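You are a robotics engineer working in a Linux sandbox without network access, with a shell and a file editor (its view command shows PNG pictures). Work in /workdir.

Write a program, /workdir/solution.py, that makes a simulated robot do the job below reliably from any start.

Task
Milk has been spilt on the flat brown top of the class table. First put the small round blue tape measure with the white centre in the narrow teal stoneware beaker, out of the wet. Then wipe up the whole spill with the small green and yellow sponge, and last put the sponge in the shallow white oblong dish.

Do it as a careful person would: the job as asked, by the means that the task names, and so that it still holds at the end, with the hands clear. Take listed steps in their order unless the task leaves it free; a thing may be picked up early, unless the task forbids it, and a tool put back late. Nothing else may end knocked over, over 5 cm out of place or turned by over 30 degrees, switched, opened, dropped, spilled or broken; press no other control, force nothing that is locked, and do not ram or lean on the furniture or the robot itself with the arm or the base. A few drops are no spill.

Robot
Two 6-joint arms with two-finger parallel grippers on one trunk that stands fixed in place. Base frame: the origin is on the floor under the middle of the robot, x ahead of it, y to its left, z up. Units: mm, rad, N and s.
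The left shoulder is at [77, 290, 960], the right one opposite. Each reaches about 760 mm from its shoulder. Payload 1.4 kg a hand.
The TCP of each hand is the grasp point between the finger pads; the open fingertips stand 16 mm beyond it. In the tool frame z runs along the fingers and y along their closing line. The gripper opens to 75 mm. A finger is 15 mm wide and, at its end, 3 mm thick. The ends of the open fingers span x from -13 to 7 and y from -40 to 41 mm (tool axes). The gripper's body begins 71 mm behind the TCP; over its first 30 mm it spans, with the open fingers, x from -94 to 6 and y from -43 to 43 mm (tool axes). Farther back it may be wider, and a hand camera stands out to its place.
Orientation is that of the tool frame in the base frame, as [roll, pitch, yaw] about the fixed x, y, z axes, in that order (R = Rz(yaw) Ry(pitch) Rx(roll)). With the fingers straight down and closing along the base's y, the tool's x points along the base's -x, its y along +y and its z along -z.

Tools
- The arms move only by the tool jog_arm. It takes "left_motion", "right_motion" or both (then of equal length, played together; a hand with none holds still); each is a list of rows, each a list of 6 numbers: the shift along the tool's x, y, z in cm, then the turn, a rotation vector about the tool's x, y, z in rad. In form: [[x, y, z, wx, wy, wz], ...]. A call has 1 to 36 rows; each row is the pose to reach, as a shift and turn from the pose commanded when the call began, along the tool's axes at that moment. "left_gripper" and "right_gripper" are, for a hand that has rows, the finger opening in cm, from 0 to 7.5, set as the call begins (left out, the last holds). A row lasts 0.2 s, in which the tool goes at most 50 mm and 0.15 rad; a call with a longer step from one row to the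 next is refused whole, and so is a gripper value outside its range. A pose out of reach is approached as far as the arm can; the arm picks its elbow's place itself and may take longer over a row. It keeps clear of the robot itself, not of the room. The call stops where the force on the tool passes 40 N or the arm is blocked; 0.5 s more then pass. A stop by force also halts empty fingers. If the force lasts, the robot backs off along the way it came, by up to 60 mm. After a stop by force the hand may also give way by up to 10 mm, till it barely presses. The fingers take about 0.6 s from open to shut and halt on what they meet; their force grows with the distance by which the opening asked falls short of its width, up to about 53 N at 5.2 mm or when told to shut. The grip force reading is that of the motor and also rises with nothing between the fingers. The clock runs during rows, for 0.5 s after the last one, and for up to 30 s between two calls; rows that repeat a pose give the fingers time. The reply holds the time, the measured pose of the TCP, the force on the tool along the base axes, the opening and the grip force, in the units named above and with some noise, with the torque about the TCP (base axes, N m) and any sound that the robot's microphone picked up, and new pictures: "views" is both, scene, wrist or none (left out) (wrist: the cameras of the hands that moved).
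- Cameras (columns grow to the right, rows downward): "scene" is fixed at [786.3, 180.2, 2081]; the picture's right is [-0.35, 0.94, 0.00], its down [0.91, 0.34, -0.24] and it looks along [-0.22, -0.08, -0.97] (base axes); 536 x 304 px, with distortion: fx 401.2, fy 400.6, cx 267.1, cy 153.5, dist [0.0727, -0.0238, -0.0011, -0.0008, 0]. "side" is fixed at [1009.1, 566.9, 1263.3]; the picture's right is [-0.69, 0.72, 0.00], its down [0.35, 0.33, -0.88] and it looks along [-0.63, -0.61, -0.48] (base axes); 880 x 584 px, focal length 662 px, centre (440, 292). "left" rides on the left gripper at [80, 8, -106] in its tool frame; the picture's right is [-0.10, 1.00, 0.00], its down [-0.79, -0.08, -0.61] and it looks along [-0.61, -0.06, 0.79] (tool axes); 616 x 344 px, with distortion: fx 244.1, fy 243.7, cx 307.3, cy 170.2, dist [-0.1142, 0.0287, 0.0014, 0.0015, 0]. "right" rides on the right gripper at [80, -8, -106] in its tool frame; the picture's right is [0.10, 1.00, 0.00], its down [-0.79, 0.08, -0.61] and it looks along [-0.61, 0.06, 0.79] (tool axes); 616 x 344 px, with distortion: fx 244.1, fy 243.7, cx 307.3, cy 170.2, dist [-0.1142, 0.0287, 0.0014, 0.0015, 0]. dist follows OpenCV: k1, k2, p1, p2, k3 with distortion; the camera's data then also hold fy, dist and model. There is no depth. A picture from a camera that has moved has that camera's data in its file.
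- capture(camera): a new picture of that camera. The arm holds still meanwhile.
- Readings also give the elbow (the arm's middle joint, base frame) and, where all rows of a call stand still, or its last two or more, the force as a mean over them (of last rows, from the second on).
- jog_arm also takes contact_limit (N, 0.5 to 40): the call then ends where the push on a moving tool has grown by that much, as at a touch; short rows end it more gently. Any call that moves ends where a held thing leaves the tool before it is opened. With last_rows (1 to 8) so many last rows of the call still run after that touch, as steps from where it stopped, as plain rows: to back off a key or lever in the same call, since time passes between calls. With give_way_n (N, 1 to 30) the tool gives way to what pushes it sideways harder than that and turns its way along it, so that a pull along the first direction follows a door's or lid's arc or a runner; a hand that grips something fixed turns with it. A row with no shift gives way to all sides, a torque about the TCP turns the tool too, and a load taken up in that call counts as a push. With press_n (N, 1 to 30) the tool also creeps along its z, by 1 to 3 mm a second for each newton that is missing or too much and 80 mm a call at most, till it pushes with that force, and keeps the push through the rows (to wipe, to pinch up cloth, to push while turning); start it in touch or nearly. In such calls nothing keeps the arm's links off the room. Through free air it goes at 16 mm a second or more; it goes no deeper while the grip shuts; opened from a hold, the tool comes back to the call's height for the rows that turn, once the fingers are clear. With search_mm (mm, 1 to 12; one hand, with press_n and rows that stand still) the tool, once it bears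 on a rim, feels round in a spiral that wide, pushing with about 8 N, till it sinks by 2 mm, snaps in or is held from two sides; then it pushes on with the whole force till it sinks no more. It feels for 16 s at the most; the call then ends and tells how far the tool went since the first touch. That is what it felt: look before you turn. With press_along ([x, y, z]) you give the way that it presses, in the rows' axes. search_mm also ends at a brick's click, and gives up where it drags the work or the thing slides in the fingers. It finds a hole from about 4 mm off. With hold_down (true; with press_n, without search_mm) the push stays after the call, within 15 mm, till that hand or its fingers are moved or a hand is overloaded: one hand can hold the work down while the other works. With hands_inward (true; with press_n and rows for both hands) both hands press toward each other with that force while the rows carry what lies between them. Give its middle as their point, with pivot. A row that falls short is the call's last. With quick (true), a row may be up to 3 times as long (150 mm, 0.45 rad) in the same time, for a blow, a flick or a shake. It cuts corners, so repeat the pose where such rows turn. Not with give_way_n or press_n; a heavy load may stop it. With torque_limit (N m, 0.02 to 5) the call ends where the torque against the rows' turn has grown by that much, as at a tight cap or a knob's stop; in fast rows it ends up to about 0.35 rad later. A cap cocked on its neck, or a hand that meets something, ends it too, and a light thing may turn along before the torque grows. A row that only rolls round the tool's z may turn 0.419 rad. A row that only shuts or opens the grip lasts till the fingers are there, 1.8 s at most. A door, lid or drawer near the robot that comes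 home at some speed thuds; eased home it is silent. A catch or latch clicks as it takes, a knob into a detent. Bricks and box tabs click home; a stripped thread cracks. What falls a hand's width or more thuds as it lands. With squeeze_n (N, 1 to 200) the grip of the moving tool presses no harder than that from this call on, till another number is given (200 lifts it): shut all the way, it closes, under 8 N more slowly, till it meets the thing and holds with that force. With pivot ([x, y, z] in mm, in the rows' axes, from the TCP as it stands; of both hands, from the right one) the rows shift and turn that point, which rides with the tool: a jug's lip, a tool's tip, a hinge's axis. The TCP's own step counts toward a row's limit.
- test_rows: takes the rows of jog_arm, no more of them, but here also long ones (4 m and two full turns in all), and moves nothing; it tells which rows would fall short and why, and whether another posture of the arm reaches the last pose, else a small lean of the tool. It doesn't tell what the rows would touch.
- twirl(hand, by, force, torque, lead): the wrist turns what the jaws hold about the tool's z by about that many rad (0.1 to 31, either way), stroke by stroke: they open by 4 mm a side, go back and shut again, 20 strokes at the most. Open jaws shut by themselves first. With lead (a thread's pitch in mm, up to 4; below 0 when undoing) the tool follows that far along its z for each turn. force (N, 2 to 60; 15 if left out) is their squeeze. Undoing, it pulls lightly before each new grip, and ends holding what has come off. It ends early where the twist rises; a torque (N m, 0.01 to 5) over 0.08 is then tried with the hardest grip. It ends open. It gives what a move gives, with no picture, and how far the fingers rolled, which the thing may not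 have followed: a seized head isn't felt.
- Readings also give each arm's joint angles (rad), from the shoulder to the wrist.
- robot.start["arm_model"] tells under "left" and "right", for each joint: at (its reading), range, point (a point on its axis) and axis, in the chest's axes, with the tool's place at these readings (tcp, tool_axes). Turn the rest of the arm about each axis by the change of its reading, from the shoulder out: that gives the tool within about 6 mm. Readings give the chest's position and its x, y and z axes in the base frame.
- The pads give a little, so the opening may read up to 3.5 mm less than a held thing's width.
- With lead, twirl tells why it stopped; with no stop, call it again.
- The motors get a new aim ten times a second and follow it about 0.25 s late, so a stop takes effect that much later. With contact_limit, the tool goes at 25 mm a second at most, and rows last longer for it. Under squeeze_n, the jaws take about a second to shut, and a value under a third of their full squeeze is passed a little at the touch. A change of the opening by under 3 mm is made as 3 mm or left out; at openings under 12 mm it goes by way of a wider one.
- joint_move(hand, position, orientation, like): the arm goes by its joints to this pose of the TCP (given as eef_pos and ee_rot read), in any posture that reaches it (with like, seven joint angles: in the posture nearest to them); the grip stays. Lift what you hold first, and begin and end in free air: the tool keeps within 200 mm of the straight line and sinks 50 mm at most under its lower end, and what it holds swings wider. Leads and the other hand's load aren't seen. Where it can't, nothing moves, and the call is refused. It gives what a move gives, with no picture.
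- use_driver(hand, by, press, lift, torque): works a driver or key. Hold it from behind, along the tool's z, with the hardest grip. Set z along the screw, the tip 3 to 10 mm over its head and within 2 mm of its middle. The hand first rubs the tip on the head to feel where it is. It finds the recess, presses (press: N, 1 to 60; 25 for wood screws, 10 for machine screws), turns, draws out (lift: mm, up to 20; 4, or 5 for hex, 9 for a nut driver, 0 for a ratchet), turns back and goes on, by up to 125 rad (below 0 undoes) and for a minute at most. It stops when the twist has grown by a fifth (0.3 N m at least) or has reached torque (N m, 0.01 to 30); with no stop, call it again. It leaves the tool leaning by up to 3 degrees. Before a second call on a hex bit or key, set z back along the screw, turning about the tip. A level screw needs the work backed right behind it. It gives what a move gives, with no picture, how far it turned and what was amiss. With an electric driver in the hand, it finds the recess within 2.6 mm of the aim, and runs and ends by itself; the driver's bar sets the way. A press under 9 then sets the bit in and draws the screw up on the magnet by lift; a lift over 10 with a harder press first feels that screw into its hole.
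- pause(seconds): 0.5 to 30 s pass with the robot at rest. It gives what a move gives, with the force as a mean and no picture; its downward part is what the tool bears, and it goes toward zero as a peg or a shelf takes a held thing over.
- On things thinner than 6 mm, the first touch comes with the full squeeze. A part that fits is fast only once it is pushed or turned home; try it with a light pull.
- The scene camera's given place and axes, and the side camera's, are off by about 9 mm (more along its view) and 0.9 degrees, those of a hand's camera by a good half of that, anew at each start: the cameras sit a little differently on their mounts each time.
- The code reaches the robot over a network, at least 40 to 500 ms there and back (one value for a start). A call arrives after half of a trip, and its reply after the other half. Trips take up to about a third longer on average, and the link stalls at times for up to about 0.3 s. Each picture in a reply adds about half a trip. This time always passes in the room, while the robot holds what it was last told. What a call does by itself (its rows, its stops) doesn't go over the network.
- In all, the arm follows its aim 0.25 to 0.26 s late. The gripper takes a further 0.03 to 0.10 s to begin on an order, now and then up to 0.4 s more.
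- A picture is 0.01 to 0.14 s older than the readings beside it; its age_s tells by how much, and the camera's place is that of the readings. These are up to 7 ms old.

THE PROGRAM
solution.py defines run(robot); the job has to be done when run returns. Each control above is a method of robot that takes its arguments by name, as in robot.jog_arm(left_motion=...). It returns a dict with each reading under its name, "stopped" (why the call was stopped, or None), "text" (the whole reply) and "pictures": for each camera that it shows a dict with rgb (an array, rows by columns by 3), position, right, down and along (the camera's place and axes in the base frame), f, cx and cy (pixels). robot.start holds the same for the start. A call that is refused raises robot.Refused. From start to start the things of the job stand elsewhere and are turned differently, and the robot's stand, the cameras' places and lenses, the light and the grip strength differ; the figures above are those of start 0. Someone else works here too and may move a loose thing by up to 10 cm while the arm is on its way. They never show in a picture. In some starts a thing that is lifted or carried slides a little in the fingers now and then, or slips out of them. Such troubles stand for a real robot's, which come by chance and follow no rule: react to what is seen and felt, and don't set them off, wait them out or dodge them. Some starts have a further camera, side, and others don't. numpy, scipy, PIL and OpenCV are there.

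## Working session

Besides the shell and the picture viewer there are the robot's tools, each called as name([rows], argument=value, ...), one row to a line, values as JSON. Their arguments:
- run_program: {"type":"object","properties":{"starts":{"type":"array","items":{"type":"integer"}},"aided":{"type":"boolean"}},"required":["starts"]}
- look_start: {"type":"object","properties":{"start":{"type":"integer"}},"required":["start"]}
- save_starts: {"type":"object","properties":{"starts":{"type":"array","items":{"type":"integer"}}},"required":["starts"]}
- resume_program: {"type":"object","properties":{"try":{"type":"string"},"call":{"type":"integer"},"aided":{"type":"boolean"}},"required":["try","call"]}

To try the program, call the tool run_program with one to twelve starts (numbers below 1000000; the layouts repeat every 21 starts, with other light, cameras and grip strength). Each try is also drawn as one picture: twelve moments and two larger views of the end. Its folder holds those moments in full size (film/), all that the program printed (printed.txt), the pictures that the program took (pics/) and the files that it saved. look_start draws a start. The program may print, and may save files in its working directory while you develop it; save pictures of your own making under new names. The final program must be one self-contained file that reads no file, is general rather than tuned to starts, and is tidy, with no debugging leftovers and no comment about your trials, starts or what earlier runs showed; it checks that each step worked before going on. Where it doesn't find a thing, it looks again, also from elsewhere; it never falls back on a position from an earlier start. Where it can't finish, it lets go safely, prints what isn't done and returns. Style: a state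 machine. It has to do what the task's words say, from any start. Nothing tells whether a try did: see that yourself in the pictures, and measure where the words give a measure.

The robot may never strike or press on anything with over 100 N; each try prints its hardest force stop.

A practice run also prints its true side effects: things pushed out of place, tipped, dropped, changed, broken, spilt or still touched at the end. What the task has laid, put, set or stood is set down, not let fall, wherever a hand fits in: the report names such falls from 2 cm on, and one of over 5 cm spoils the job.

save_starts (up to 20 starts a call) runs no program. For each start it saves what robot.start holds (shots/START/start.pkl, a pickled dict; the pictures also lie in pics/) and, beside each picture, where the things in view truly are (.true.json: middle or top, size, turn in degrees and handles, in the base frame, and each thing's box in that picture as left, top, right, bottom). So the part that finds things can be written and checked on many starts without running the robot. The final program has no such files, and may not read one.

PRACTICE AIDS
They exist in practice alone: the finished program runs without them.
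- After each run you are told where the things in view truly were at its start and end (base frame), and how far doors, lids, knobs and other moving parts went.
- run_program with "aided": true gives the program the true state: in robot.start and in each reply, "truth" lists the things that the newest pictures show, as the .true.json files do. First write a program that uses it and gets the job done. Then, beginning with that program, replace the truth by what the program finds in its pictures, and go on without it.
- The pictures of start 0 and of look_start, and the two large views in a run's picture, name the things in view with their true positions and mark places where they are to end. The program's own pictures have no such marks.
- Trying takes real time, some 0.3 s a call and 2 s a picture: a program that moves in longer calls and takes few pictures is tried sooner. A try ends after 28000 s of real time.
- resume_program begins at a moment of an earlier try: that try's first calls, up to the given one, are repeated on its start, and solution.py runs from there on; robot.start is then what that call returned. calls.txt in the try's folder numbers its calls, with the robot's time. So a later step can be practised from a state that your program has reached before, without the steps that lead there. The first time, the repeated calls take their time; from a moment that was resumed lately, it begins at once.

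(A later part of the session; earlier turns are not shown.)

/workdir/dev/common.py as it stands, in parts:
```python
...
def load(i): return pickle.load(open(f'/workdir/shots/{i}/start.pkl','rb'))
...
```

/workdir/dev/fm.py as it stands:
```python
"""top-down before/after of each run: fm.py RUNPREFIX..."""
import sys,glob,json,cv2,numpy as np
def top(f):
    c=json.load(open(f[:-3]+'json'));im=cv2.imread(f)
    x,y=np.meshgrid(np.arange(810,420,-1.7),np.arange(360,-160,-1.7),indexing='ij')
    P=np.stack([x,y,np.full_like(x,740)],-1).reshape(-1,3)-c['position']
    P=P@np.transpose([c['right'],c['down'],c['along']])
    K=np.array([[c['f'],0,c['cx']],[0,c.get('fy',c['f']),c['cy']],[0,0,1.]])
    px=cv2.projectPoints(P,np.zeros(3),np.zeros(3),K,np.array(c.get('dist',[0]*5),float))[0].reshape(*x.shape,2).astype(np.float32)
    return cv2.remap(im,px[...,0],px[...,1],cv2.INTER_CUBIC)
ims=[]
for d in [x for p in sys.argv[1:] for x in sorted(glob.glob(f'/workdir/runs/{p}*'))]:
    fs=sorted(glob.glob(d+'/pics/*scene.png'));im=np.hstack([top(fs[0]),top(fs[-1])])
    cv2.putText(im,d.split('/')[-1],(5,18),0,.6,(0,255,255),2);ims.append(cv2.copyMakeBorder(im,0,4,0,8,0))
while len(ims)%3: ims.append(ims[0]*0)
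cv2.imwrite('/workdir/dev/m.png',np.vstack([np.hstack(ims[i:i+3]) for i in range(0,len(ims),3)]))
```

View /workdir/dev/m.png

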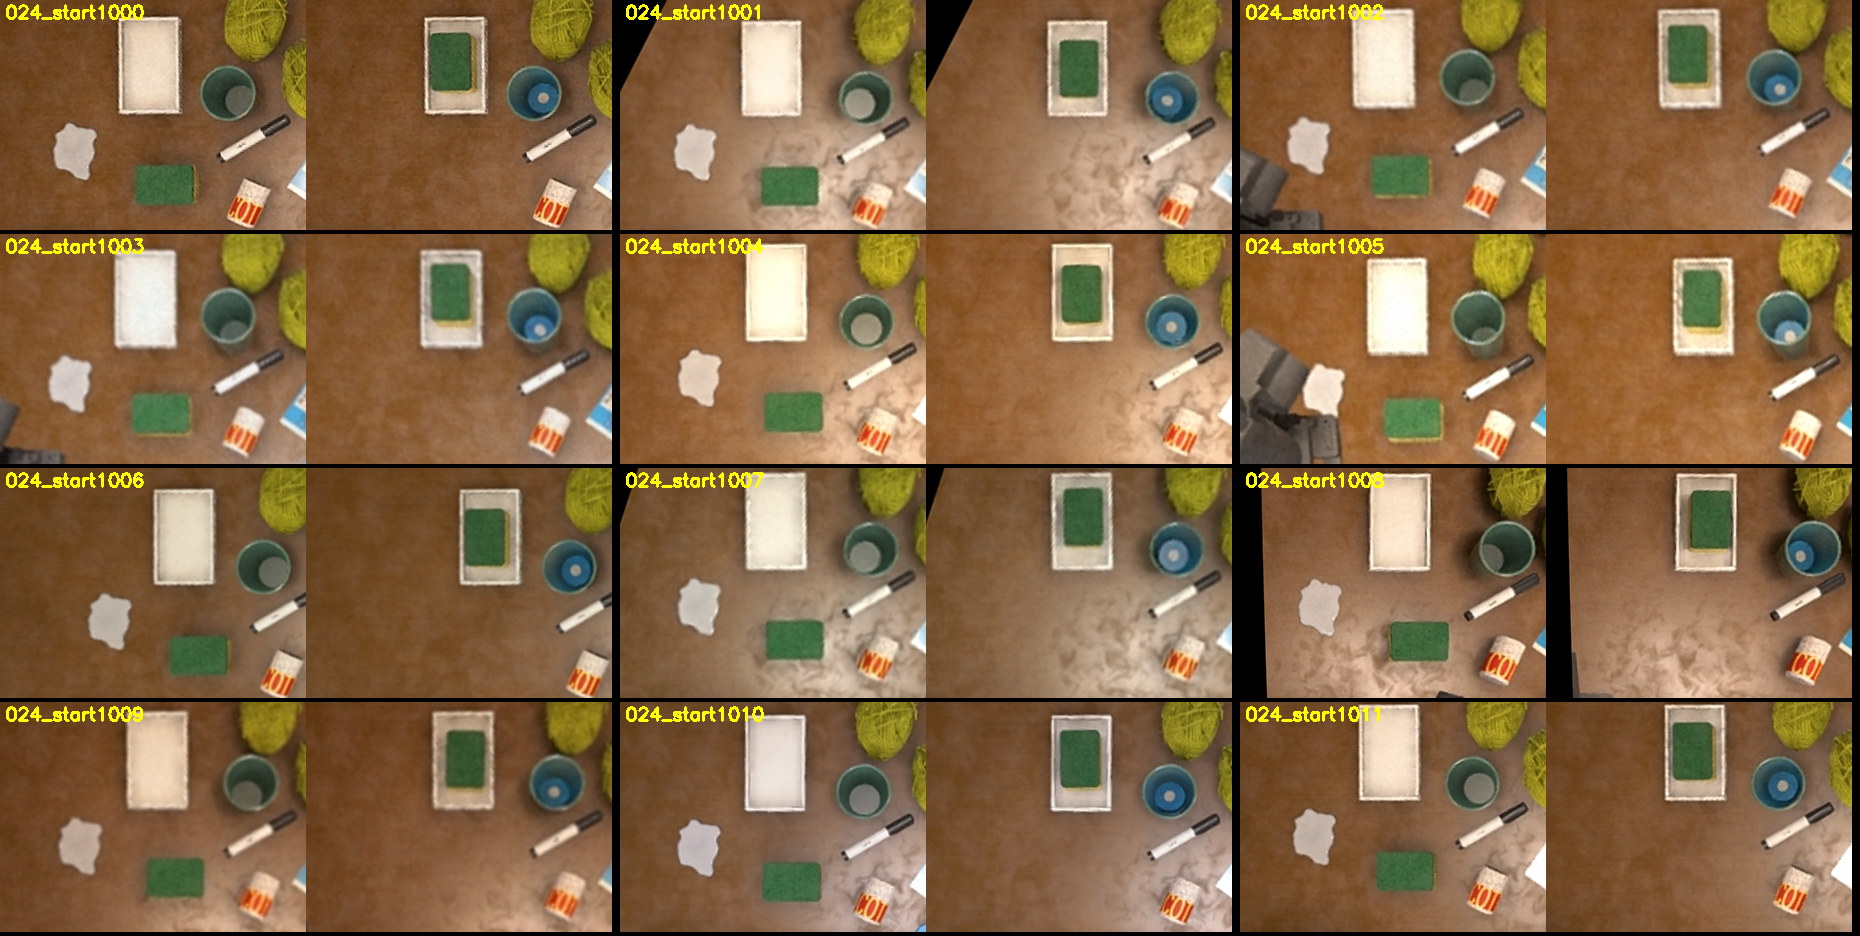

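```bash
cd /workdir && cmp solution.py dev/final_a.py && echo same && wc -l solution.py && grep -n -i -E "truth|pickle|open\(|np\.save|imwrite" solution.py; python3 -m py_compile solution.py && echo compiled; sed -n 1,60p solution.py
```

```text
same
1314 solution.py
compiled
"""Put the tape measure in the beaker, wipe up the milk, and put the sponge in the dish.

The arms and cameras are not where they are read to be, so one Kalman filter (World) estimates
their errors together with the places of the things, from outlines fitted in the pictures. The
arms (Arm) move in that corrected frame, and a state machine (Job) does and checks the steps.

Lengths are in mm, angles in rad and forces in N. A pose is a 4 x 4 matrix; a step is a shift
followed by a rotation vector.
"""
import copy
from collections import Counter
from dataclasses import dataclass
from enum import Enum, auto
from itertools import groupby, product

import cv2
import numpy as np
from numpy import radians
from numpy.linalg import LinAlgError, inv, norm, solve
from scipy import ndimage
from scipy.spatial.transform import Rotation

HANDS = ('left', 'right')
OPEN = 75.0                             # widest finger opening
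EMPTY = 12.0                            # fingers that shut further hold nothing
TABLE_HEIGHT = 740.0                    # a usual table; the filter corrects it
CLUTTER_HEIGHT = 100.0                  # of the things that stand about on the table
WORK_AREA = ((330, 900), (-550, 550))   # x and y range in which things are looked for
STANDOFFS = (150, 80, 35, 0)            # distances at which the hand looks as it closes in
LET_GO = 5.0                            # by which the fingers open inside the beaker
WIPING_FORCE = 5.0


# ---------------------------------------------------------------- geometry

def turn(vector):
    return cv2.Rodrigues(np.asarray(vector, float))[0]


def frame(place=(0, 0, 0), rotation=np.eye(3)):
    pose = np.eye(4)
    pose[:3, :3], pose[:3, 3] = rotation, place
    return pose


def upright(place, yaw=0.0):
    return frame(place, turn([0, 0, yaw]))


def aim(place, yaw, pitch):
    """Tool pose with the fingers down, swung forward by pitch and headed along yaw."""
    return frame(place, turn([0, 0, yaw]) @ turn([0, np.pi - pitch, 0]))


def backed_off(pose, distance):
    return pose @ frame((0, 0, -distance))


def raised(pose, height):
    return frame((0, 0, height)) @ pose
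```

run_program(starts=[1012,1013,1014,1015,1016,1017,1018,1019,1020,1021,1022,1023], aided=false)

```text
start 1012: the program ran to its end; ended at 191 s after 90 calls; force stops 0; side effects: none; picture: runs/025_start1012/film.png
truly, at the start (base frame, mm): tape measure middle [401.0, -163.0, 748.0], turned 119.0 degrees; stoneware beaker middle [650.0, -50.0, 783.0], turned 0.0 degrees; sponge middle [510.0, 70.0, 756.0]; wool soap dish top [710.0, 100.0, 746.0], turned 0.0 degrees; cotton reel middle [479.0, -67.0, 763.0], turned -25.0 degrees; punch needle pack middle [552.0, -211.0, 752.0], turned -35.0 degrees; marker pen middle [585.0, -73.0, 749.0], turned -60.0 degrees
truly, at the end (base frame, mm): tape measure middle [650.0, -50.0, 759.0], turned 130.0 degrees; stoneware beaker middle [650.0, -50.0, 783.0], turned 0.0 degrees; sponge middle [705.0, 98.0, 762.0]; wool soap dish top [710.0, 100.0, 746.0], turned 0.0 degrees; punch needle pack middle [552.0, -211.0, 752.0], turned -35.0 degrees; cotton reel middle [479.0, -67.0, 763.0], turned -25.0 degrees; yarn ball middle [699.0, -285.0, 780.0], turned -15.0 degrees; yarn ball middle [674.0, -175.0, 780.0], turned 10.0 degrees; marker pen middle [585.0, -73.0, 749.0], turned -60.0 degrees
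truly, parts that move: straw mobile turns from -90 (shut) to 90 (open) degrees: 0 at the start, 0 to 0 on the way, 0 at the end

start 1013: the program ran to its end; ended at 212 s after 105 calls; force stops 0; side effects: none; picture: runs/025_start1013/film.png
truly, at the start (base frame, mm): tape measure middle [399.0, -163.0, 748.0], turned 75.0 degrees; stoneware beaker middle [650.0, -50.0, 783.0], turned 0.0 degrees; sponge middle [510.0, 70.0, 756.0]; wool soap dish top [710.0, 100.0, 746.0], turned 0.0 degrees; cotton reel middle [479.0, -67.0, 763.0], turned -25.0 degrees; punch needle pack middle [552.0, -211.0, 752.0], turned -35.0 degrees
truly, at the end (base frame, mm): tape measure middle [651.0, -50.0, 758.0], turned 71.0 degrees; stoneware beaker middle [650.0, -51.0, 783.0], turned 1.0 degrees; sponge middle [705.0, 97.0, 762.0]; wool soap dish top [710.0, 100.0, 746.0], turned 0.0 degrees; punch needle pack middle [552.0, -211.0, 752.0], turned -35.0 degrees; cotton reel middle [479.0, -67.0, 763.0], turned -25.0 degrees; yarn ball middle [699.0, -285.0, 780.0], turned -15.0 degrees; yarn ball middle [674.0, -175.0, 780.0], turned 10.0 degrees; marker pen middle [585.0, -73.0, 749.0], turned -60.0 degrees
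truly, parts that move: straw mobile turns from -90 (shut) to 90 (open) degrees: 0 at the start, 0 to 0 on the way, 0 at the end
PICK_TAPE: the tape has moved

start 1014: the program ran to its end; ended at 190 s after 90 calls; force stops 0; side effects: none; picture: runs/025_start1014/film.png
truly, at the start (base frame, mm): tape measure middle [396.0, -182.0, 748.0], turned -53.0 degrees; stoneware beaker middle [650.0, -50.0, 783.0], turned 0.0 degrees; sponge middle [510.0, 70.0, 756.0]; wool soap dish top [710.0, 100.0, 746.0], turned 0.0 degrees; cotton reel middle [479.0, -67.0, 763.0], turned -25.0 degrees; marker pen middle [585.0, -73.0, 749.0], turned -60.0 degrees
truly, at the end (base frame, mm): tape measure middle [650.0, -50.0, 758.0], turned -33.0 degrees; stoneware beaker middle [650.0, -50.0, 783.0], turned 0.0 degrees; sponge middle [714.0, 96.0, 762.0]; wool soap dish top [710.0, 100.0, 746.0], turned 0.0 degrees; punch needle pack middle [552.0, -211.0, 752.0], turned -35.0 degrees; cotton reel middle [479.0, -67.0, 763.0], turned -25.0 degrees; yarn ball middle [699.0, -285.0, 780.0], turned -15.0 degrees; yarn ball middle [674.0, -175.0, 780.0], turned 10.0 degrees; marker pen middle [585.0, -73.0, 749.0], turned -60.0 degrees
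truly, parts that move: straw mobile turns from -90 (shut) to 90 (open) degrees: 0 at the start, 0 to 0 on the way, 0 at the end

start 1015: the program ran to its end; ended at 211 s after 101 calls; force stops 0; side effects: none; picture: runs/025_start1015/film.png
truly, at the start (base frame, mm): tape measure middle [411.0, -158.0, 748.0], turned 11.0 degrees; stoneware beaker middle [650.0, -50.0, 783.0], turned 0.0 degrees; sponge middle [510.0, 70.0, 756.0]; wool soap dish top [710.0, 100.0, 746.0], turned 0.0 degrees; cotton reel middle [479.0, -67.0, 763.0], turned -25.0 degrees; marker pen middle [585.0, -73.0, 749.0], turned -60.0 degrees; punch needle pack middle [552.0, -211.0, 752.0], turned -35.0 degrees
truly, at the end (base frame, mm): tape measure middle [649.0, -50.0, 759.0], turned 24.0 degrees; stoneware beaker middle [650.0, -50.0, 783.0], turned 0.0 degrees; sponge middle [711.0, 96.0, 762.0]; wool soap dish top [710.0, 100.0, 746.0], turned 0.0 degrees; punch needle pack middle [552.0, -211.0, 752.0], turned -35.0 degrees; cotton reel middle [479.0, -67.0, 763.0], turned -25.0 degrees; yarn ball middle [699.0, -285.0, 780.0], turned -15.0 degrees; yarn ball middle [674.0, -175.0, 780.0], turned 10.0 degrees; marker pen middle [585.0, -73.0, 749.0], turned -60.0 degrees
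truly, parts that move: straw mobile turns from -90 (shut) to 90 (open) degrees: 0 at the start, 0 to 0 on the way, 0 at the end

start 1016: the program ran to its end; ended at 291 s after 134 calls; force stops 1, the hardest at 40 N; side effects: none; picture: runs/025_start1016/film.png
truly, at the start (base frame, mm): tape measure middle [396.0, -168.0, 748.0], turned -60.0 degrees; stoneware beaker middle [650.0, -50.0, 783.0], turned 0.0 degrees; sponge middle [510.0, 70.0, 756.0]; wool soap dish top [710.0, 100.0, 746.0], turned 0.0 degrees; cotton reel middle [479.0, -67.0, 763.0], turned -25.0 degrees; punch needle pack middle [552.0, -211.0, 752.0], turned -35.0 degrees; marker pen middle [585.0, -73.0, 749.0], turned -60.0 degrees
truly, at the end (base frame, mm): tape measure middle [650.0, -50.0, 759.0], turned -95.0 degrees; stoneware beaker middle [650.0, -50.0, 783.0], turned 0.0 degrees; sponge middle [709.0, 99.0, 762.0]; wool soap dish top [710.0, 100.0, 746.0], turned 0.0 degrees; punch needle pack middle [552.0, -211.0, 752.0], turned -35.0 degrees; cotton reel middle [479.0, -67.0, 763.0], turned -25.0 degrees; yarn ball middle [699.0, -285.0, 780.0], turned -15.0 degrees; yarn ball middle [674.0, -175.0, 780.0], turned 10.0 degrees; marker pen middle [585.0, -73.0, 749.0], turned -60.0 degrees
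truly, parts that move: straw mobile turns from -90 (shut) to 90 (open) degrees: 0 at the start, 0 to 0 on the way, 0 at the end
PICK_TAPE: the tape is not seen where it was
PICK_TAPE: the right arm stopped: stopped in row 3 (right hand): the force on the tool passed its limit at 40 N (the readings are from after the stop); the commanded pose is now the measured one

start 1017: the program ran to its end; ended at 213 s after 110 calls; force stops 0; side effects: none; picture: runs/025_start1017/film.png
truly, at the start (base frame, mm): tape measure middle [391.0, -162.0, 748.0], turned 97.0 degrees; stoneware beaker middle [650.0, -50.0, 783.0], turned 0.0 degrees; sponge middle [510.0, 70.0, 756.0]; wool soap dish top [710.0, 100.0, 746.0], turned 0.0 degrees; cotton reel middle [479.0, -67.0, 763.0], turned -25.0 degrees; punch needle pack middle [552.0, -211.0, 752.0], turned -35.0 degrees; marker pen middle [585.0, -73.0, 749.0], turned -60.0 degrees
truly, at the end (base frame, mm): tape measure middle [650.0, -51.0, 758.0], turned 93.0 degrees; stoneware beaker middle [650.0, -50.0, 783.0], turned 0.0 degrees; sponge middle [709.0, 99.0, 762.0]; wool soap dish top [710.0, 100.0, 746.0], turned 0.0 degrees; punch needle pack middle [552.0, -211.0, 752.0], turned -35.0 degrees; cotton reel middle [479.0, -67.0, 763.0], turned -25.0 degrees; yarn ball middle [699.0, -285.0, 780.0], turned -15.0 degrees; yarn ball middle [674.0, -175.0, 780.0], turned 10.0 degrees; marker pen middle [585.0, -73.0, 749.0], turned -60.0 degrees
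truly, parts that move: straw mobile turns from -90 (shut) to 90 (open) degrees: 0 at the start, 0 to 0 on the way, 0 at the end
PUT_TAPE: the beaker has moved
PUT_TAPE: the beaker had moved

start 1018: the program ran to its end; ended at 262 s after 115 calls; force stops 0; side effects: none; picture: runs/025_start1018/film.png
truly, at the start (base frame, mm): tape measure middle [404.0, -189.0, 748.0], turned 96.0 degrees; stoneware beaker middle [650.0, -50.0, 783.0], turned 0.0 degrees; sponge middle [510.0, 70.0, 756.0]; wool soap dish top [710.0, 100.0, 746.0], turned 0.0 degrees; cotton reel middle [479.0, -67.0, 763.0], turned -25.0 degrees
truly, at the end (base frame, mm): tape measure middle [650.0, -50.0, 759.0], turned 120.0 degrees; stoneware beaker middle [650.0, -50.0, 783.0], turned 0.0 degrees; sponge middle [704.0, 98.0, 762.0]; wool soap dish top [710.0, 100.0, 746.0], turned 0.0 degrees; punch needle pack middle [552.0, -211.0, 752.0], turned -35.0 degrees; cotton reel middle [481.0, -65.0, 763.0], turned -26.0 degrees; yarn ball middle [699.0, -285.0, 780.0], turned -15.0 degrees; yarn ball middle [674.0, -175.0, 780.0], turned 10.0 degrees; marker pen middle [585.0, -73.0, 749.0], turned -60.0 degrees
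truly, parts that move: straw mobile turns from -90 (shut) to 90 (open) degrees: 0 at the start, 0 to 0 on the way, 0 at the end
PICK_TAPE: the tape has moved

start 1019: the program ran to its end; ended at 191 s after 92 calls; force stops 0; side effects: none; picture: runs/025_start1019/film.png
truly, at the start (base frame, mm): tape measure middle [401.0, -176.0, 748.0], turned 65.0 degrees; stoneware beaker middle [650.0, -50.0, 783.0], turned 0.0 degrees; sponge middle [510.0, 70.0, 756.0]; wool soap dish top [710.0, 100.0, 746.0], turned 0.0 degrees; cotton reel middle [479.0, -67.0, 763.0], turned -25.0 degrees; punch needle pack middle [552.0, -211.0, 752.0], turned -35.0 degrees
truly, at the end (base frame, mm): tape measure middle [650.0, -49.0, 760.0], turned 6.0 degrees; stoneware beaker middle [650.0, -50.0, 783.0], turned 0.0 degrees; sponge middle [705.0, 99.0, 762.0]; wool soap dish top [710.0, 100.0, 746.0], turned 0.0 degrees; punch needle pack middle [552.0, -211.0, 752.0], turned -35.0 degrees; cotton reel middle [479.0, -67.0, 763.0], turned -25.0 degrees; yarn ball middle [699.0, -285.0, 780.0], turned -15.0 degrees; yarn ball middle [674.0, -175.0, 780.0], turned 10.0 degrees; marker pen middle [585.0, -73.0, 749.0], turned -60.0 degrees
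truly, parts that move: straw mobile turns from -90 (shut) to 90 (open) degrees: 0 at the start, 0 to 0 on the way, 0 at the end

start 1020: the program ran to its end; ended at 241 s after 117 calls; force stops 0; side effects: none; picture: runs/025_start1020/film.png
truly, at the start (base frame, mm): tape measure middle [395.0, -165.0, 748.0], turned 106.0 degrees; stoneware beaker middle [650.0, -50.0, 783.0], turned 0.0 degrees; sponge middle [510.0, 70.0, 756.0]; wool soap dish top [710.0, 100.0, 746.0], turned 0.0 degrees; cotton reel middle [479.0, -67.0, 763.0], turned -25.0 degrees; punch needle pack middle [552.0, -211.0, 752.0], turned -35.0 degrees; marker pen middle [585.0, -73.0, 749.0], turned -60.0 degrees
truly, at the end (base frame, mm): tape measure middle [650.0, -50.0, 760.0], turned 108.0 degrees; stoneware beaker middle [650.0, -50.0, 783.0], turned 0.0 degrees; sponge middle [704.0, 100.0, 762.0]; wool soap dish top [710.0, 100.0, 746.0], turned 0.0 degrees; punch needle pack middle [552.0, -211.0, 752.0], turned -35.0 degrees; cotton reel middle [479.0, -67.0, 763.0], turned -25.0 degrees; yarn ball middle [699.0, -285.0, 780.0], turned -15.0 degrees; yarn ball middle [674.0, -175.0, 780.0], turned 10.0 degrees; marker pen middle [585.0, -73.0, 749.0], turned -60.0 degrees
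truly, parts that move: straw mobile turns from -90 (shut) to 90 (open) degrees: 0 at the start, 0 to 0 on the way, 0 at the end
PUT_TAPE: the beaker is not seen where it was

start 1021: the program ran to its end; ended at 202 s after 103 calls; force stops 0; side effects: none; picture: runs/025_start1021/film.png
truly, at the start (base frame, mm): tape measure middle [407.0, -185.0, 748.0], turned 120.0 degrees; stoneware beaker middle [650.0, -50.0, 783.0], turned 0.0 degrees; sponge middle [510.0, 70.0, 756.0]; wool soap dish top [710.0, 100.0, 746.0], turned 0.0 degrees; cotton reel middle [479.0, -67.0, 763.0], turned -25.0 degrees
truly, at the end (base frame, mm): tape measure middle [650.0, -50.0, 758.0], turned 124.0 degrees; stoneware beaker middle [650.0, -50.0, 783.0], turned 0.0 degrees; sponge middle [709.0, 98.0, 762.0]; wool soap dish top [710.0, 100.0, 746.0], turned 0.0 degrees; punch needle pack middle [552.0, -211.0, 752.0], turned -35.0 degrees; cotton reel middle [479.0, -67.0, 763.0], turned -25.0 degrees; yarn ball middle [699.0, -285.0, 780.0], turned -15.0 degrees; yarn ball middle [674.0, -175.0, 780.0], turned 10.0 degrees; marker pen middle [585.0, -73.0, 749.0], turned -60.0 degrees
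truly, parts that move: straw mobile turns from -90 (shut) to 90 (open) degrees: 0 at the start, 0 to 0 on the way, 0 at the end

start 1022: the program ran to its end; ended at 184 s after 89 calls; force stops 0; side effects: none; picture: runs/025_start1022/film.png
truly, at the start (base frame, mm): tape measure middle [406.0, -180.0, 748.0], turned -39.0 degrees; stoneware beaker middle [650.0, -50.0, 783.0], turned 0.0 degrees; sponge middle [510.0, 70.0, 756.0]; wool soap dish top [710.0, 100.0, 746.0], turned 0.0 degrees; cotton reel middle [479.0, -67.0, 763.0], turned -25.0 degrees; punch needle pack middle [552.0, -211.0, 752.0], turned -35.0 degrees; marker pen middle [585.0, -73.0, 749.0], turned -60.0 degrees
truly, at the end (base frame, mm): tape measure middle [650.0, -51.0, 758.0], turned -41.0 degrees; stoneware beaker middle [650.0, -50.0, 783.0], turned 1.0 degrees; sponge middle [706.0, 95.0, 762.0]; wool soap dish top [710.0, 100.0, 746.0], turned 0.0 degrees; punch needle pack middle [552.0, -211.0, 752.0], turned -35.0 degrees; cotton reel middle [479.0, -67.0, 763.0], turned -25.0 degrees; yarn ball middle [699.0, -285.0, 780.0], turned -15.0 degrees; yarn ball middle [674.0, -175.0, 780.0], turned 10.0 degrees; marker pen middle [585.0, -73.0, 749.0], turned -60.0 degrees
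truly, parts that move: straw mobile turns from -90 (shut) to 90 (open) degrees: 0 at the start, 0 to 0 on the way, 0 at the end

start 1023: the program ran to its end; ended at 200 s after 99 calls; force stops 0; side effects: none; picture: runs/025_start1023/film.png
truly, at the start (base frame, mm): tape measure middle [398.0, -177.0, 748.0], turned 59.0 degrees; stoneware beaker middle [650.0, -50.0, 783.0], turned 0.0 degrees; sponge middle [510.0, 70.0, 756.0]; wool soap dish top [710.0, 100.0, 746.0], turned 0.0 degrees; cotton reel middle [479.0, -67.0, 763.0], turned -25.0 degrees
truly, at the end (base frame, mm): tape measure middle [650.0, -50.0, 758.0], turned 38.0 degrees; stoneware beaker middle [650.0, -50.0, 783.0], turned 0.0 degrees; sponge middle [708.0, 98.0, 762.0]; wool soap dish top [710.0, 100.0, 746.0], turned 0.0 degrees; punch needle pack middle [552.0, -211.0, 752.0], turned -35.0 degrees; cotton reel middle [479.0, -67.0, 763.0], turned -25.0 degrees; yarn ball middle [699.0, -285.0, 780.0], turned -15.0 degrees; yarn ball middle [674.0, -175.0, 780.0], turned 10.0 degrees; marker pen middle [585.0, -73.0, 749.0], turned -60.0 degrees
truly, parts that move: straw mobile turns from -90 (shut) to 90 (open) degrees: 0 at the start, 0 to 0 on the way, 0 at the end
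PICK_TAPE: the tape is not seen where it was
```

```bash
cd /workdir && python3 dev/fm.py 025 && cat runs/025_start1016/printed.txt && head -50 runs/025_start1016/calls.txt | cut -c1-260 && ls runs/025_start1016 runs/025_start1016/pics | head -80
```

```text
PICK_TAPE: the tape is not seen where it was
PICK_TAPE: the right arm stopped: stopped in row 3 (right hand): the force on the tool passed its limit at 40 N (the readings are from after the stop); the commanded pose is now the measured one
1 2.9 s jog_arm
2 5.7 s jog_arm
3 6.7 s jog_arm
4 10.2 s jog_arm
5 11.2 s jog_arm
6 14.1 s jog_arm
7 15.1 s jog_arm
8 17.4 s jog_arm
9 18.4 s jog_arm
10 20.9 s jog_arm
11 23.5 s jog_arm
12 23.8 s capture
13 26.7 s jog_arm
14 27.7 s jog_arm
15 32.8 s jog_arm
16 34.2 s jog_arm
17 35.3 s jog_arm
18 39.0 s jog_arm
19 40.0 s jog_arm
20 42.7 s jog_arm
21 43.7 s jog_arm
22 46.2 s jog_arm
23 47.6 s jog_arm
24 49.1 s jog_arm
25 50.5 s jog_arm
26 51.9 s jog_arm
27 52.9 s jog_arm
28 54.6 s jog_arm
29 56.0 s jog_arm
30 58.8 s jog_arm
31 59.8 s joint_move
32 64.0 s jog_arm
33 64.3 s capture
34 67.4 s jog_arm
35 68.4 s jog_arm
36 72.3 s jog_arm
37 73.3 s jog_arm
38 76.2 s jog_arm
39 77.2 s jog_arm
40 79.5 s jog_arm
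41 80.5 s jog_arm
42 82.8 s jog_arm
43 84.2 s jog_arm
44 85.6 s jog_arm
45 87.1 s jog_arm
46 88.5 s jog_arm
47 89.5 s jog_arm
48 91.2 s jog_arm
49 92.6 s jog_arm
50 94.0 s jog_arm
runs/025_start1016:
calls.txt
film
film.png
pics
printed.txt
solution.py

runs/025_start1016/pics:
000_left.json
000_left.png
000_right.json
000_right.png
000_scene.json
000_scene.png
000_side.json
000_side.png
004_right.json
004_right.png
006_right.json
006_right.png
009_right.json
009_right.png
012_right.json
012_right.png
016_scene.json
016_scene.png
018_right.json
018_right.png
022_right.json
022_right.png
025_right.json
025_right.png
027_right.json
027_right.png
035_right.json
035_right.png
043_scene.json
043_scene.png
045_right.json
045_right.png
048_right.json
048_right.png
050_right.json
050_right.png
053_right.json
053_right.png
060_right.json
060_right.png
072_right.json
072_right.png
075_right.json
075_right.png
077_right.json
077_right.png
081_right.json
081_right.png
090_scene.json
090_scene.png
091_scene.json
091_scene.png
092_left.json
092_left.png
094_left.json
094_left.png
097_left.json
097_left.png
099_left.json
099_left.png
102_left.json
102_left.png
104_left.json
104_left.png
107_left.json
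107_left.png
113_left.json
113_left.png
115_left.json
115_left.png
139_left.json
```

View /workdir/dev/m.png

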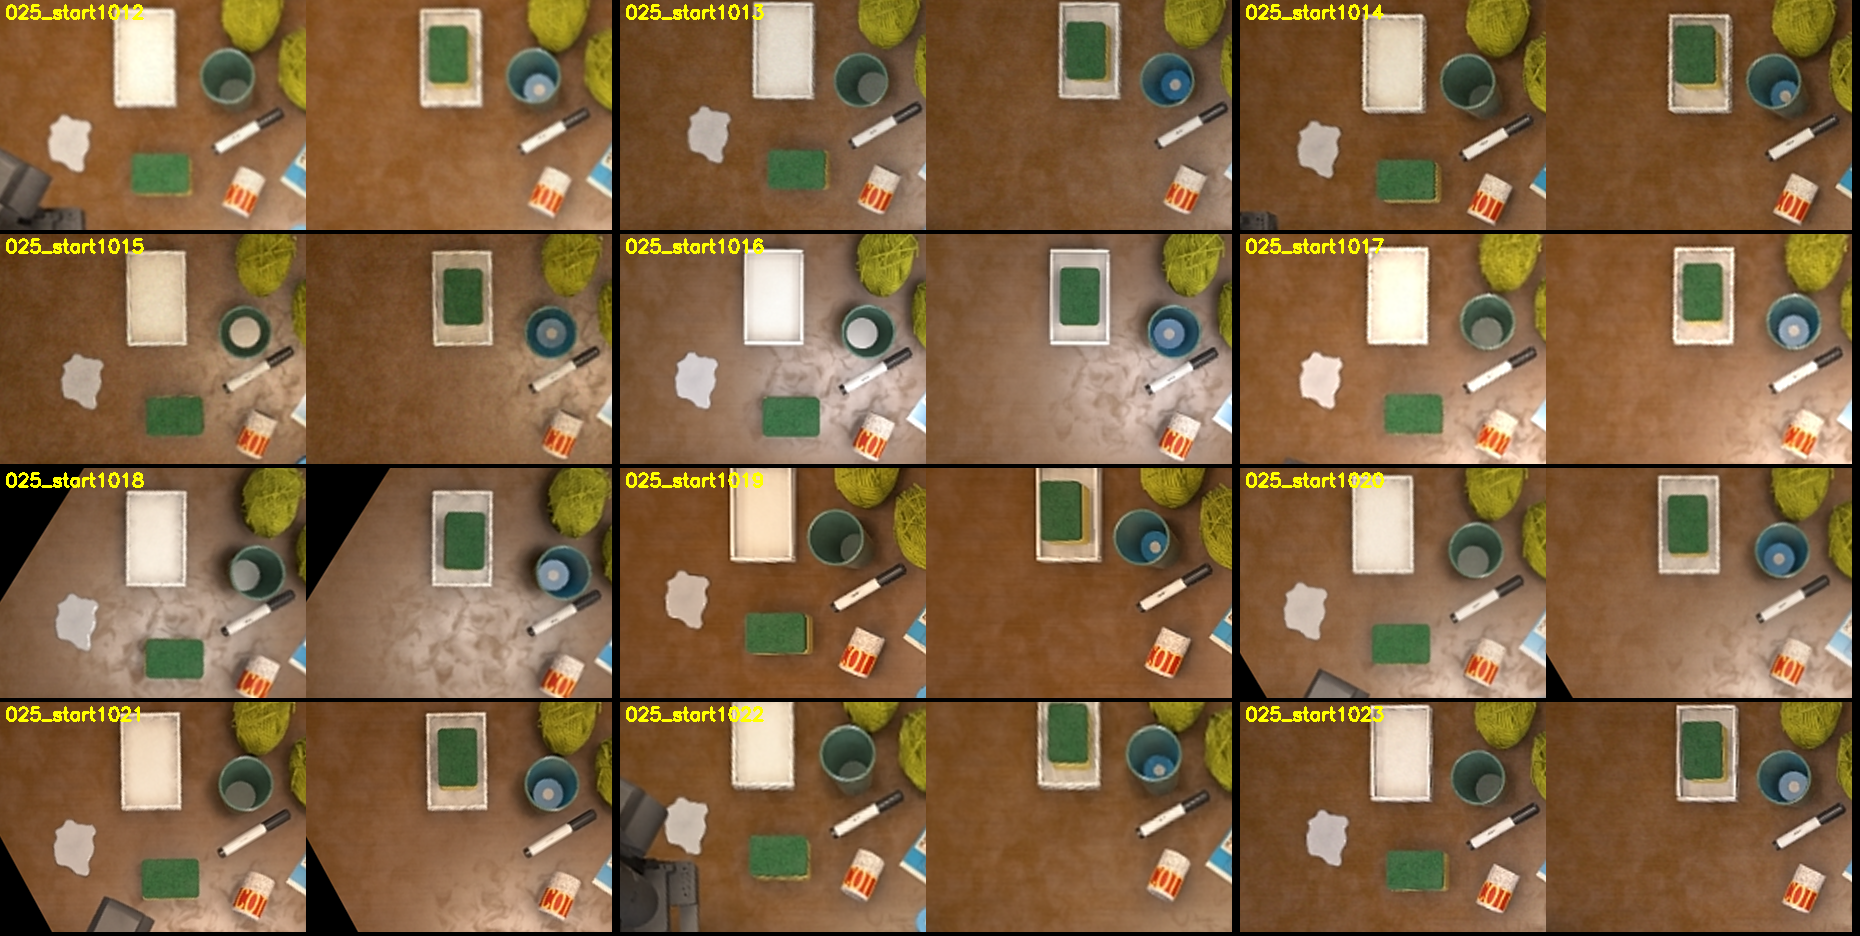

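View /workdir/runs/025_start1016/film.png

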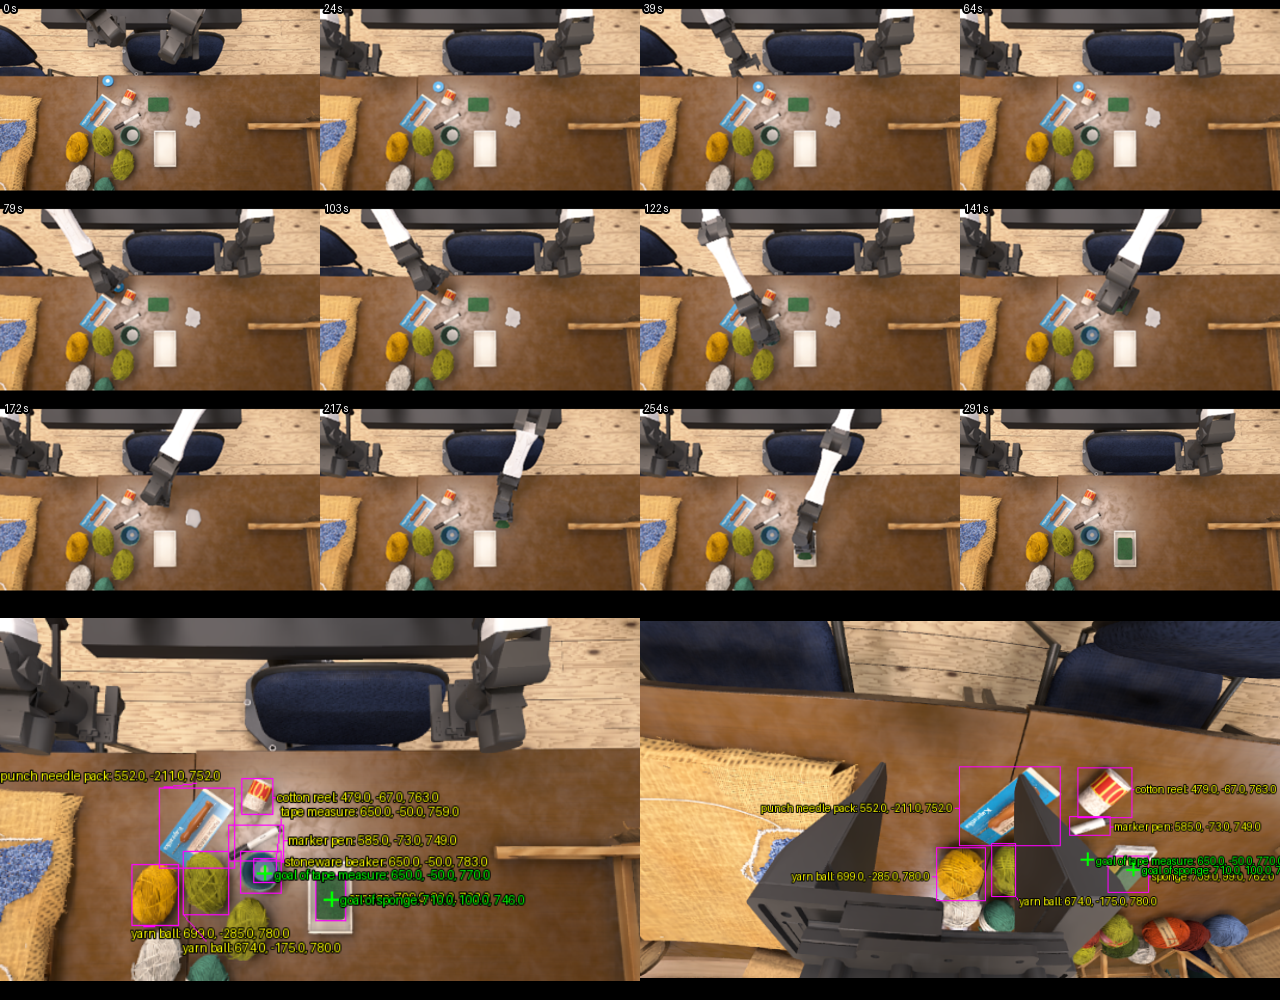

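```bash
cd /workdir && python3 - <<'E'
import cv2, numpy as np, json
d='runs/025_start1016/pics/'
names=['022_right','025_right','027_right','035_right','048_right','050_right','053_right','060_right']
ims=[]
for n in names:
    im=cv2.imread(d+n+'.png'); cv2.putText(im,n,(5,20),0,0.7,(0,255,255),2); ims.append(im)
    j=json.load(open(d+n+'.json')); print(n,{k:j[k] for k in j if k in('position','along')})
rows=[np.hstack(ims[i:i+2]) for i in range(0,8,2)]
cv2.imwrite('dev/s1016.png',np.vstack(rows))
E
grep -n "class Job" solution.py; grep -n "    def " solution.py | sed -n '1,200p'
```

```text
022_right {'position': [209.1, -229.7, 882.0], 'along': [0.8662, 0.489, -0.1029]}
025_right {'position': [250.9, -207.2, 831.1], 'along': [0.872, 0.4761, -0.1135]}
027_right {'position': [280.5, -191.1, 799.8], 'along': [0.871, 0.4785, -0.112]}
035_right {'position': [304.3, -183.8, 775.7], 'along': [0.8552, 0.5058, -0.113]}
048_right {'position': [326.5, -273.5, 957.0], 'along': [0.4551, 0.766, -0.4539]}
050_right {'position': [341.8, -249.2, 891.9], 'along': [0.4611, 0.7635, -0.452]}
053_right {'position': [351.7, -231.4, 852.3], 'along': [0.4566, 0.7624, -0.4586]}
060_right {'position': [360.5, -218.6, 820.9], 'along': [0.4488, 0.7688, -0.4555]}
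1019:class Job:
100:    def __init__(self, model, chest):
110:    def links(self, joints):
117:    def pose(self, joints):
120:    def jacobian(self, joints):
126:    def solve(self, pose, joints, offsets):
151:    def of(cls, reply, hand, chain):
170:    def __init__(self, camera, reply, reading=None):
182:    def project(self, points):
192:    def rays(self, pixels):
197:    def shows(self, pixels):
204:    def silhouette(self, points, margin=0):
213:    def balance(self, table_pixels):
235:    def contrast(self, rgb):
238:    def in_front(self, pose):
241:    def outline(self, picture, pose, count=72):
263:    def __init__(self, gap):
266:    def ridges(self, side):
274:    def contrast(rgb):
280:    def in_front(pose):
283:    def outline(self, picture, pose):
295:    def points(self):
300:    def parts(self):
453:    def __init__(self, chains):
470:    def part(self, name):
474:    def table(self):
477:    def tool(self, reading):
482:    def camera(self, picture):
489:    def relative(self, name):
493:    def pose(self, name):
498:    def place(self, name, anchor, deviations, holder=None):
505:    def loosen(self, name, deviations):
508:    def on_plane(self, picture, pixels, height=0.0):
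515:    def pixels(self, picture, points):
518:    def predict(self, picture, name):
520:        def in_camera():
532:    def absorb(self, picture, name, sighting):
548:    def sight(self, picture, name, margin=None):
564:    def track(self, picture, name):
571:    def guesses(self, picture, name):
587:    def search(self, picture, name):
608:    def prepare(self, picture):
621:    def cover(self, picture, name, margin):
629:    def observe(self, picture, wanted=()):
650:    def forget(self, name):
654:    def vacant(self, points, own, milk):
671:    def clearance(self, poses, body, own=None, milk=None, cell=4.0):
684:    def puddles(self, picture):
700:    def film(self, pictures, milk):
731:    def __init__(self, robot, world, hand):
741:    def pose(self):
744:    def heading(self, place):
748:    def joints_for(self, pose):
753:    def reaches(self, *poses):
757:    def send(self, poses, **options):
769:    def reset_command(self):
779:    def move(self, pose, pace=30.0, press=0.0):
805:    def settle(self, pose, pace=12.0, tolerance=1.5):
812:    def descend(self, pose):
820:    def above_clutter(self, pose):
823:    def rise(self):
830:    def travel(self, pose):
837:    def park(self):
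842:    def set_fingers(self, gap, squeeze=200.0):
846:    def grip(self, name):
852:    def check_load(self):
860:    def take(self, name):
870:    def release(self, gap):
877:    def holding(self, pose):
1027:    def __init__(self, robot):
1040:    def run(self):
1058:    def look(self, *wanted):
1064:    def look_down(self, *wanted):
1068:    def unknown(self):
1071:    def park(self, but=None):
1076:    def work_at(self, *places):
1081:    def roam(self, near=None):
1094:    def find(self, name):
1104:    def place_of(self, name):
1109:    def confirm(self, name, pose, leeway):
1122:    def pick(self, name, plan):
1137:    def set_down(self, pose):
1160:    def survey(self):
1167:    def pick_tape(self):
1172:    def put_tape(self):
1194:    def check_tape(self):
1210:    def find_spill(self):
1228:    def pick_sponge(self):
1233:    def wiping_is_over(self):
1236:    def wipe(self):
1252:    def check_spill(self):
1264:    def put_sponge(self):
1272:    def check_sponge(self):
1287:    def recover(self):
1302:    def give_up(self):
1309:    def finish(self):
```

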